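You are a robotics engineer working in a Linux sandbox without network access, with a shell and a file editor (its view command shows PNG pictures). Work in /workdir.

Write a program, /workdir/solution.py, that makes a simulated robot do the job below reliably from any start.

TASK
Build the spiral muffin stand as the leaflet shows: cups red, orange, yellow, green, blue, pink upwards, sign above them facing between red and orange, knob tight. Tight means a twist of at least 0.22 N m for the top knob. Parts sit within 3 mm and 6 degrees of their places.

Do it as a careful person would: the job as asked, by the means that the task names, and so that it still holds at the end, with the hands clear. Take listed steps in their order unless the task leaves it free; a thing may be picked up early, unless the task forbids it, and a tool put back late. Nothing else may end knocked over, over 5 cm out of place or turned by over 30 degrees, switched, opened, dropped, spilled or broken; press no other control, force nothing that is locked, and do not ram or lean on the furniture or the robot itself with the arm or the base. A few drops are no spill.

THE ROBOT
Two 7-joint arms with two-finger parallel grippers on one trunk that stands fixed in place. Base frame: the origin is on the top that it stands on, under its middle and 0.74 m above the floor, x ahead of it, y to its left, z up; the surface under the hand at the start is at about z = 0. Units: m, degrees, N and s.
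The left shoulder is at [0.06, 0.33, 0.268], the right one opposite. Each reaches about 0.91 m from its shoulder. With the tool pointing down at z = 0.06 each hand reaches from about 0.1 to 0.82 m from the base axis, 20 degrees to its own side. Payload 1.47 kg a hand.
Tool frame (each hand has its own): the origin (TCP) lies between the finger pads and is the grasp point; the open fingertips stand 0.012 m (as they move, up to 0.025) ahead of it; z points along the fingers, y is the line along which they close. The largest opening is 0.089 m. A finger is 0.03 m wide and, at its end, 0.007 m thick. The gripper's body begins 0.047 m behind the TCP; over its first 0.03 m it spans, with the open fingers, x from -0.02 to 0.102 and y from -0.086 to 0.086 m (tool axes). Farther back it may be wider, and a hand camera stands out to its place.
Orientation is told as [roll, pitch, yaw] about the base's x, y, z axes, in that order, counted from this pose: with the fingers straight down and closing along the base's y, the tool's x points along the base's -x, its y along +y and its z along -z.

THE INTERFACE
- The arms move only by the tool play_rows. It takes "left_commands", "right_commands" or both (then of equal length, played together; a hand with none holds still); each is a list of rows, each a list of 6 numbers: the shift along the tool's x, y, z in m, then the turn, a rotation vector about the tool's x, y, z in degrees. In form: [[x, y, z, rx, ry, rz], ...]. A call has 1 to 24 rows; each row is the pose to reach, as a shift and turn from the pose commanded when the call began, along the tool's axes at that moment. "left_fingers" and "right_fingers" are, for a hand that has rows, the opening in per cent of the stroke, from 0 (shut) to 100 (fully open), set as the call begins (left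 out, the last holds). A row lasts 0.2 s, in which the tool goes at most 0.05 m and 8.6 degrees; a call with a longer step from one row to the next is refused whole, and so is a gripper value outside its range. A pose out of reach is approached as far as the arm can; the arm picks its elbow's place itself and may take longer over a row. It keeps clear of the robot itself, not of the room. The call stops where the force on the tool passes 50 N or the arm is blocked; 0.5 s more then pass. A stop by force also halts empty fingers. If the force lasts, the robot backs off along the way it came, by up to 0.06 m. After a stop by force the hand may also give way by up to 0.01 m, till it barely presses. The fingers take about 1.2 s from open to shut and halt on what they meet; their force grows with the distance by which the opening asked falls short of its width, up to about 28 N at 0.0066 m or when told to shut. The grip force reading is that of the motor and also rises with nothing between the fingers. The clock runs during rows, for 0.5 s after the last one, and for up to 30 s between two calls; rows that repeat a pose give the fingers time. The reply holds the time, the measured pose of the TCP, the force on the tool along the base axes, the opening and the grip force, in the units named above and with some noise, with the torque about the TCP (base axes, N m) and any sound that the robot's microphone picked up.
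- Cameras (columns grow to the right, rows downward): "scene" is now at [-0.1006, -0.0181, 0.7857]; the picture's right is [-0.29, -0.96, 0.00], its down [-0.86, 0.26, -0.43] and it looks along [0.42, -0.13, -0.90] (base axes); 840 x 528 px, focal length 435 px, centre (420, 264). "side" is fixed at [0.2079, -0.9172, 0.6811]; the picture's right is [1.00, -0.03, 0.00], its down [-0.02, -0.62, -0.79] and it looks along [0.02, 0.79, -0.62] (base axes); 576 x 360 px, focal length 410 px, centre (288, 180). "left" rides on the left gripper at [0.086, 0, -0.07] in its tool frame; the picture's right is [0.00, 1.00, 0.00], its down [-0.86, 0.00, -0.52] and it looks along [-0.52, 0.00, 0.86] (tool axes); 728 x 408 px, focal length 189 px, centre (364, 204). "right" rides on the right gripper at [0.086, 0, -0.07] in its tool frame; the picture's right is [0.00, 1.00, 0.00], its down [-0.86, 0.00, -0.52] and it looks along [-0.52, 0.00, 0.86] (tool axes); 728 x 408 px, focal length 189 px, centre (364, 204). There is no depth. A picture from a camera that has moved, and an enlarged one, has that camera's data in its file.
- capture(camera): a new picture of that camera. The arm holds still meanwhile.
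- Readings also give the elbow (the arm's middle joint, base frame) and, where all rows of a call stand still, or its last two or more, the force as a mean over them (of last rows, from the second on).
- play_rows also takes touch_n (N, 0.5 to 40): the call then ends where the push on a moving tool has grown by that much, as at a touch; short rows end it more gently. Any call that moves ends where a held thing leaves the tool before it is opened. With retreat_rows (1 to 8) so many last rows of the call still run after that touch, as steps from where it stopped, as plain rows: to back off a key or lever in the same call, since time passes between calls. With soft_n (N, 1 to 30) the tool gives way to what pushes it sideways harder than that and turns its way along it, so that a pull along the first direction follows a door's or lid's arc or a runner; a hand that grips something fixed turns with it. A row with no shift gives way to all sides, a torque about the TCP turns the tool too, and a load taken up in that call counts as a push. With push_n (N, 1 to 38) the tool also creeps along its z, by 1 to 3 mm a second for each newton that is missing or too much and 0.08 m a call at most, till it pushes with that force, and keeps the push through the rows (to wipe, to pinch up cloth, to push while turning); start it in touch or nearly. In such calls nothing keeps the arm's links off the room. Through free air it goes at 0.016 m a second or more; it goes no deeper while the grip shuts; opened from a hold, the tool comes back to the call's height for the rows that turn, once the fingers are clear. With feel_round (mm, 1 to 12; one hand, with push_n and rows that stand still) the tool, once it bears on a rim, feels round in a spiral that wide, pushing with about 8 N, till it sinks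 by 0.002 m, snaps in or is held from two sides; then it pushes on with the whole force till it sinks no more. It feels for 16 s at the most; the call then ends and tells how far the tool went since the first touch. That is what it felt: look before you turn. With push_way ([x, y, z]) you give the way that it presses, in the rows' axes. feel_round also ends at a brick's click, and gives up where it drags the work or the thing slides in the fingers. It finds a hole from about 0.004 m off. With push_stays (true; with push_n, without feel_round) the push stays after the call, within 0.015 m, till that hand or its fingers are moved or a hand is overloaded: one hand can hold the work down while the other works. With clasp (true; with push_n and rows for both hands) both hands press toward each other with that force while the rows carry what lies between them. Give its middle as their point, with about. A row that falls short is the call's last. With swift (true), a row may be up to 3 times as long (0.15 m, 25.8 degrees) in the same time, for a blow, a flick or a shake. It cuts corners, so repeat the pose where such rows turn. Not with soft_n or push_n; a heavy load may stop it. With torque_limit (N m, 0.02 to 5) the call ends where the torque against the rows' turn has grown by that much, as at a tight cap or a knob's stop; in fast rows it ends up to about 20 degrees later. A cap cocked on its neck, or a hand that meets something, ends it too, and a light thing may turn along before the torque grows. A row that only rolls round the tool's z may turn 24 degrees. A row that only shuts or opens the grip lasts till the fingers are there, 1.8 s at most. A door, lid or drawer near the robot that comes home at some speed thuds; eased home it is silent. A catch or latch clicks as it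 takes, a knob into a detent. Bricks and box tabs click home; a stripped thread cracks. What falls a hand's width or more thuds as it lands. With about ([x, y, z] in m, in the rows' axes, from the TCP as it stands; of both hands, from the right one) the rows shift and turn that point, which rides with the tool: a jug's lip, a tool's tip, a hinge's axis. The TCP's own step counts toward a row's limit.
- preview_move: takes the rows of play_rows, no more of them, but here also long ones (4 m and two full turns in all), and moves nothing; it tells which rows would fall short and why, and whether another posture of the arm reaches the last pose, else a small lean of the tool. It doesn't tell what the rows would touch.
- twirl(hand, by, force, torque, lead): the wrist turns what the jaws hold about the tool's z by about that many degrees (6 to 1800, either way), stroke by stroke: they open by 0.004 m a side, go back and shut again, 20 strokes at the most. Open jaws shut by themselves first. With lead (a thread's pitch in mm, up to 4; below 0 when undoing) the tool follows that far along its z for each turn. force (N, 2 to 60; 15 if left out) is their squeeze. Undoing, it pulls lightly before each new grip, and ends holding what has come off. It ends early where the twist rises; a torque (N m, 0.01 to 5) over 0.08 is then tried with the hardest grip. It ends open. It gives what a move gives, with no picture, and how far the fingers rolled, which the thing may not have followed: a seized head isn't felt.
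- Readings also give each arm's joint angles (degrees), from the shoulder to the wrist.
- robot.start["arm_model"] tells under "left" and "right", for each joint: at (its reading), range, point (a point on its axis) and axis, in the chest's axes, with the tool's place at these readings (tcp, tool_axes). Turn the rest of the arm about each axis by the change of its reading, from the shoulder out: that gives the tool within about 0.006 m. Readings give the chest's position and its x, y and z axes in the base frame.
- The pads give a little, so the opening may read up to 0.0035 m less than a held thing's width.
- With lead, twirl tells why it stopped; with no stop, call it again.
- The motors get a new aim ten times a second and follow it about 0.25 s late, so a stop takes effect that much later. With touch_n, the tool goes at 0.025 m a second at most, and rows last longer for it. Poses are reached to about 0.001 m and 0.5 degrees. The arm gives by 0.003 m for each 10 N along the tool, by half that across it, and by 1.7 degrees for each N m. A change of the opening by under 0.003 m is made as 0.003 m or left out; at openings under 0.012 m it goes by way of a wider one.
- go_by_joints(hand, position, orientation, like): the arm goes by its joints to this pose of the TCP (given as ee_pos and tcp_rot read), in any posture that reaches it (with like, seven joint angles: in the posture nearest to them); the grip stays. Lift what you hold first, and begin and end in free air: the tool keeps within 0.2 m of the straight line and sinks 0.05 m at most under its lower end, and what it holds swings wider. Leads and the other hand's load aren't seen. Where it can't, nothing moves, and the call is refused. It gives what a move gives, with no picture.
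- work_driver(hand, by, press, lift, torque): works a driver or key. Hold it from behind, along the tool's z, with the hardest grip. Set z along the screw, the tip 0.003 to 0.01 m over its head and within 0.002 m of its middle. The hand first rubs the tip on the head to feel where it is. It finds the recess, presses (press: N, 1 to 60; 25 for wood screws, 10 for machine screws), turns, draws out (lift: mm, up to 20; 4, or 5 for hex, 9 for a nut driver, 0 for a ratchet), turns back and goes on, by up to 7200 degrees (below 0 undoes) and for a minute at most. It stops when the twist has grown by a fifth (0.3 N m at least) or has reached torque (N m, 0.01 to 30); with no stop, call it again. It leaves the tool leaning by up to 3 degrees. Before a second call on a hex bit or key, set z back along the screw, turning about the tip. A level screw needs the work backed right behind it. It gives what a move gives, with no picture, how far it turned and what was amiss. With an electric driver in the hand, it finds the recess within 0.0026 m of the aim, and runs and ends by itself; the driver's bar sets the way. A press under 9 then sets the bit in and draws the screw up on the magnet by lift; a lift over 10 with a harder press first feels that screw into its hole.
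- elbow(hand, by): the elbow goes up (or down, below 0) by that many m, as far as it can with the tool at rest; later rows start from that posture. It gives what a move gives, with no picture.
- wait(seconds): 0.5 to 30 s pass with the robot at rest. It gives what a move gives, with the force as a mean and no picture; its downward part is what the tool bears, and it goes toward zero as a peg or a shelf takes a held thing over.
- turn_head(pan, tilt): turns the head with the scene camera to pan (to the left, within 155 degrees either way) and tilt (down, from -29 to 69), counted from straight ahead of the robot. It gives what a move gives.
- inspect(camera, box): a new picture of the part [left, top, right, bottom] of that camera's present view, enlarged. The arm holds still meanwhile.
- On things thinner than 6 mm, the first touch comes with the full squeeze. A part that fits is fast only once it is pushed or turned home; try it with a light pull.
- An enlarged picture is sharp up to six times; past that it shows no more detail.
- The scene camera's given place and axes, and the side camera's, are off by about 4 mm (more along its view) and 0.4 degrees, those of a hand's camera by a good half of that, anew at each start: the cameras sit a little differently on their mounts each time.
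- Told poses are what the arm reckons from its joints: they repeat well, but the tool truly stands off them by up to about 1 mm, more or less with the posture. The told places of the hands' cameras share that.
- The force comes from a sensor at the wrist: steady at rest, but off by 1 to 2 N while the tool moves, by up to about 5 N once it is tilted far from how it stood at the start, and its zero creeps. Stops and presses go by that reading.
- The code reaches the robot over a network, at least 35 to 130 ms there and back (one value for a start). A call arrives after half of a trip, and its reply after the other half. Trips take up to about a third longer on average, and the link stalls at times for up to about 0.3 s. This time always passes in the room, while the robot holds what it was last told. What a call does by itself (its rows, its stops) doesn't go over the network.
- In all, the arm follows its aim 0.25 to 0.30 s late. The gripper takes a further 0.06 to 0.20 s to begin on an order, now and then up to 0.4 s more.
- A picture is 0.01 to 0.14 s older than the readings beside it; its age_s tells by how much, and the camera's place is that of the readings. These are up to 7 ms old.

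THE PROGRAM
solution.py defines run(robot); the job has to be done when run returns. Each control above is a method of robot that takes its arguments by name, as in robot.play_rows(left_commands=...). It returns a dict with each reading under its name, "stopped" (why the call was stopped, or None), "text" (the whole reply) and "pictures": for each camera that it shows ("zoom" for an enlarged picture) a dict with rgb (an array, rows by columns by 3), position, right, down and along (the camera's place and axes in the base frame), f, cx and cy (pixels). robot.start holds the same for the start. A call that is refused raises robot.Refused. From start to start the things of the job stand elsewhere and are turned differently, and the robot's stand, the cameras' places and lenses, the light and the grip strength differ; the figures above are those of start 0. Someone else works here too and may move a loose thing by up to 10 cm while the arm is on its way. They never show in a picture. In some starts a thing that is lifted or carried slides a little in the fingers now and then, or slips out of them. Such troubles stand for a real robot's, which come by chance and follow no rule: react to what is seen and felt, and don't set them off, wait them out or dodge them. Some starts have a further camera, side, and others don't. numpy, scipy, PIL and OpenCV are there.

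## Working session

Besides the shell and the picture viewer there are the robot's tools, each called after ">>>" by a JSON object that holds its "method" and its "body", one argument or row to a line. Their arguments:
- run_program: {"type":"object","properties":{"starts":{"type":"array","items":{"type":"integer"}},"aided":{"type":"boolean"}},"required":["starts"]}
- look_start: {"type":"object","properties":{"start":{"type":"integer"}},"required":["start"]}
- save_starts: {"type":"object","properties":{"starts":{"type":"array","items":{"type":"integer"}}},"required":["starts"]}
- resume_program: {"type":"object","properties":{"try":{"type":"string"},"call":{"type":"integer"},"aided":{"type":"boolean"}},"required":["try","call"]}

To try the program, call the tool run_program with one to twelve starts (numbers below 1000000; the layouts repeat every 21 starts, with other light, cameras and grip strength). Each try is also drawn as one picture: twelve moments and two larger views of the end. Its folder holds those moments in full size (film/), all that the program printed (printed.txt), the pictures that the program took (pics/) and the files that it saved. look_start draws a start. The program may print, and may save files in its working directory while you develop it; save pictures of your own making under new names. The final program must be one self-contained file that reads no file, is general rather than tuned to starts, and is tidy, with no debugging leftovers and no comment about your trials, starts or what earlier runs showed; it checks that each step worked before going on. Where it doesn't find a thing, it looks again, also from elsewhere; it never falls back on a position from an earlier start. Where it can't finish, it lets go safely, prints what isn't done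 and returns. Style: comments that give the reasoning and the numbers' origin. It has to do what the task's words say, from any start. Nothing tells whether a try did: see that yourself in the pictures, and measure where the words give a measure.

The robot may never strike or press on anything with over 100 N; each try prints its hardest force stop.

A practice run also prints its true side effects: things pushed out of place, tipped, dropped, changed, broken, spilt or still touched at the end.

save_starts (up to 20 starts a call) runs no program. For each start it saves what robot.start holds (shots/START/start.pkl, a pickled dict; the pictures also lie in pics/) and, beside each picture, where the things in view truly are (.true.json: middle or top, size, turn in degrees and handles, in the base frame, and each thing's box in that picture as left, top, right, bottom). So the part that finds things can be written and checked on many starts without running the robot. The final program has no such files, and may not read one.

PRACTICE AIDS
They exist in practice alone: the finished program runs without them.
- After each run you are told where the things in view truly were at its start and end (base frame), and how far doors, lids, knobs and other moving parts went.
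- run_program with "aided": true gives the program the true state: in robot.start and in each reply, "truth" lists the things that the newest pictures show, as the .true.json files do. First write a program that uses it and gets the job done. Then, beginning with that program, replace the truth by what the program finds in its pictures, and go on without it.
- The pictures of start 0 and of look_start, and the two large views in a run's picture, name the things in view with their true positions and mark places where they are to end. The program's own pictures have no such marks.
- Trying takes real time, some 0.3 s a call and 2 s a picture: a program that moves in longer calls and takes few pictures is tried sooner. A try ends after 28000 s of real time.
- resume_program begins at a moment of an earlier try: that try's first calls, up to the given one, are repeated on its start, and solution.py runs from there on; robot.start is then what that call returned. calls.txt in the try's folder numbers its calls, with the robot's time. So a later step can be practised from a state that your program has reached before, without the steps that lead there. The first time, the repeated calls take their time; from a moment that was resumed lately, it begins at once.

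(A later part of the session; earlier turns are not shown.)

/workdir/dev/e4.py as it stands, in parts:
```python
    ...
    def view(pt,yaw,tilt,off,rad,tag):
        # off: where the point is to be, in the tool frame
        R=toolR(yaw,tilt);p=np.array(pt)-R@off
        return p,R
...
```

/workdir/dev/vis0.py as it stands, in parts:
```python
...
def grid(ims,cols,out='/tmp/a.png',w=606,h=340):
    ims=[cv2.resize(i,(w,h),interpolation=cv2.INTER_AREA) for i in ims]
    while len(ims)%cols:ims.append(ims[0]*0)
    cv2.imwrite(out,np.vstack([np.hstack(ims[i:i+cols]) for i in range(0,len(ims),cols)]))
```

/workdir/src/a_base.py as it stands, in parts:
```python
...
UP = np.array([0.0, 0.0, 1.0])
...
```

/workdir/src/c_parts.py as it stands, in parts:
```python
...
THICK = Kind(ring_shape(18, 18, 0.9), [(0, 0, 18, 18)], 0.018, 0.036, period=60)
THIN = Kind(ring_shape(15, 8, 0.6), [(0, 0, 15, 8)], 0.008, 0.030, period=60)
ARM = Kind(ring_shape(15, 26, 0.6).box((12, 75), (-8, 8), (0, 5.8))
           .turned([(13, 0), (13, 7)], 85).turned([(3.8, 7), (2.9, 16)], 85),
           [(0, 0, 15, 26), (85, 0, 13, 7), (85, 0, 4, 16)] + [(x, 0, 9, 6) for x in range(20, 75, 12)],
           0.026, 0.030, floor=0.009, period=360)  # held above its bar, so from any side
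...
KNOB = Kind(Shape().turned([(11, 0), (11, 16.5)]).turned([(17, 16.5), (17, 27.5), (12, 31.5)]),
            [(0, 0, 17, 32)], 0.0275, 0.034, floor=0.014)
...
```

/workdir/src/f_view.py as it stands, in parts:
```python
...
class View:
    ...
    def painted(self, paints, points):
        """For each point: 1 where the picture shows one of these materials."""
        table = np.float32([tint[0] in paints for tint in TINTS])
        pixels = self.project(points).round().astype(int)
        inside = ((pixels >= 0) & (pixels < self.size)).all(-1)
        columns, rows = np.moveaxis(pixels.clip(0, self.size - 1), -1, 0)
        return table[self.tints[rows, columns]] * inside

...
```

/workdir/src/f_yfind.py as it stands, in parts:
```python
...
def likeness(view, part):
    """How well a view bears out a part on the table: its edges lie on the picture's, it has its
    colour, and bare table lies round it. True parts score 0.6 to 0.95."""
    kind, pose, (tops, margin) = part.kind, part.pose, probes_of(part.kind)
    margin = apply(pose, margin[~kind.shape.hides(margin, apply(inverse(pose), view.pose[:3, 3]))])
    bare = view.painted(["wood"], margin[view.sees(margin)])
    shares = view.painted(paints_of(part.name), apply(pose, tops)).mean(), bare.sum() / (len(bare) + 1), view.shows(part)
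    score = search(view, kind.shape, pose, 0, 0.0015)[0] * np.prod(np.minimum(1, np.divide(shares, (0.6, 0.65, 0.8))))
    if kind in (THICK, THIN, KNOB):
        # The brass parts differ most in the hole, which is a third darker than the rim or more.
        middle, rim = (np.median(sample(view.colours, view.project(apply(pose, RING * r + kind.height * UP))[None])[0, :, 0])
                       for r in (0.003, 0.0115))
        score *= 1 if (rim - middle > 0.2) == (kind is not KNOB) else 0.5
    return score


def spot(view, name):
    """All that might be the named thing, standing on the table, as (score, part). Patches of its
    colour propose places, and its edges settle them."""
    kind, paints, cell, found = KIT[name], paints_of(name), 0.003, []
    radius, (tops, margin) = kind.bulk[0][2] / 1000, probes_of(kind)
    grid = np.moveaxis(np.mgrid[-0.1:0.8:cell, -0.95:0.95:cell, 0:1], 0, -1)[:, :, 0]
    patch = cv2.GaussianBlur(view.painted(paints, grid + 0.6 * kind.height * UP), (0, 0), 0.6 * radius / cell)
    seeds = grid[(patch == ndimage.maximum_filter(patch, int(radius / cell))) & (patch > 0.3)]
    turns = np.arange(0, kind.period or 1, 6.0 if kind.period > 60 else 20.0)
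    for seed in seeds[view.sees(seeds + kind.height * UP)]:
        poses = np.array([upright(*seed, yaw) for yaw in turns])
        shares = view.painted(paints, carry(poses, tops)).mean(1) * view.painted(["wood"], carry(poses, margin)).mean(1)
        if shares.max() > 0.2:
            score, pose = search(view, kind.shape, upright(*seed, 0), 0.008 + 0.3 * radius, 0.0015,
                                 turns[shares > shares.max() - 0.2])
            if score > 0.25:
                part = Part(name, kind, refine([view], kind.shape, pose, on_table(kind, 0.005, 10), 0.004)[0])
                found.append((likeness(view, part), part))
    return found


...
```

```bash
cd /workdir && kill -- -$(cat /tmp/bash_jobs.1000/52edc6022c8b/pid); python - <<'EOF'
p='src/f_yfind.py';s=open(p).read()
s=s.replace('''    if kind in (THICK, THIN, KNOB):
        # The brass parts differ most in the hole, which is a third darker than the rim or more.
''','''    if kind in (THICK, THIN, KNOB, ARM):
        # A hole, a third darker than its rim or more, tells a collar from the knob and a hub from a peg.
''')
s=s.replace('''    patch = cv2.GaussianBlur(view.painted(paints, grid + 0.6 * kind.height * UP), (0, 0), 0.6 * radius / cell)
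    seeds = grid[(patch == ndimage.maximum_filter(patch, int(radius / cell))) & (patch > 0.3)]
''','''    patch = np.float32(ndimage.binary_fill_holes(view.painted(paints, grid + 0.7 * kind.height * UP)))
    patch = cv2.GaussianBlur(patch, (0, 0), 0.6 * radius / cell)
    around = cv2.GaussianBlur(view.painted(["wood"], grid), (0, 0), (radius + 0.015) / cell)
    seeds = grid[(patch == ndimage.maximum_filter(patch, int(radius / cell))) & (patch > 0.3) & (around > 0.25)]
''')
open(p,'w').write(s)
EOF
export OMP_NUM_THREADS=1 OPENBLAS_NUM_THREADS=1; (timeout 400 python dev/t10.py 0 & timeout 400 python dev/t10.py 1; wait)
```

```text
012_start33 ('firstz',) miss ['arm'] bad [] err [2.  0.5] 3.6 0.4s
012_start22 ('firstz',) miss ['blue cup'] bad [('arm', array([11.,  0.]))] err [5.6 0.6] 4.4 0.2s
012_start33 ('firstz', 'sidez') miss [] bad [] err [2.6 0.4] 7.1 0.4s
012_start22 ('firstz', 'sidez') miss [] bad [] err [3.9 0.6] 7.8 0.3s
013_start107 ('firstz',) miss [] bad [] err [1.7 0.4] 3.0 0.3s
013_start105 ('firstz',) miss [] bad [] err [4.  0.5] 3.0 0.2s
013_start107 ('firstz', 'sidez') miss [] bad [] err [2.1 0.4] 5.5 0.4s
013_start105 ('firstz', 'sidez') miss [] bad [] err [2.8 0.6] 5.8 0.3s
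013_start109 ('firstz',) miss [] bad [] err [3.5 0.5] 3.7 0.4s
013_start108 ('firstz',) miss [] bad [] err [1.9 0.5] 3.3 0.2s
013_start108 ('firstz', 'sidez') miss [] bad [] err [1.7 0.5] 6.7 0.5s
013_start109 ('firstz', 'sidez') miss [] bad [] err [3.1 0.5] 7.8 0.4s
013_start111 ('firstz',) miss [] bad [] err [4.4 0.7] 2.8 0.4s
013_start112 ('firstz',) miss [] bad [] err [2.8 0.5] 6.6 0.3s
013_start111 ('firstz', 'sidez') miss [] bad [] err [4.3 0.6] 5.9 0.5s
013_start113 ('firstz',) miss [] bad [] err [3.7 0.3] 3.6 0.4s
013_start112 ('firstz', 'sidez') miss [] bad [] err [3.5 0.5] 9.8 0.5s
013_start113 ('firstz', 'sidez') miss [] bad [] err [3.  0.3] 7.1 0.6s
013_start114 ('firstz',) miss [] bad [] err [5.1 0.4] 4.5 0.2s
013_start115 ('firstz',) miss ['arm'] bad [] err [2.1 0.6] 7.3 0.4s
013_start114 ('firstz', 'sidez') miss [] bad [] err [4.1 0.3] 9.5 0.5s
013_start119 ('firstz',) miss [] bad [] err [3.1 1.3] 4.5 0.3s
013_start115 ('firstz', 'sidez') miss ['arm'] bad [] err [2.5 0.6] 11.8 0.4s
013_start119 ('firstz', 'sidez') miss [] bad [] err [2.7 0.8] 8.1 0.5s
013_start121 ('firstz',) miss [] bad [] err [2.3 0.7] 4.1 0.3s
013_start124 ('firstz',) miss [] bad [] err [5.7 0.4] 3.5 0.4s
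013_start121 ('firstz', 'sidez') miss [] bad [] err [1.9 0.6] 7.8 0.5s
013_start124 ('firstz', 'sidez') miss [] bad [] err [3.8 0.4] 6.8 0.5sbash: kill: (-2755) - No such process
```

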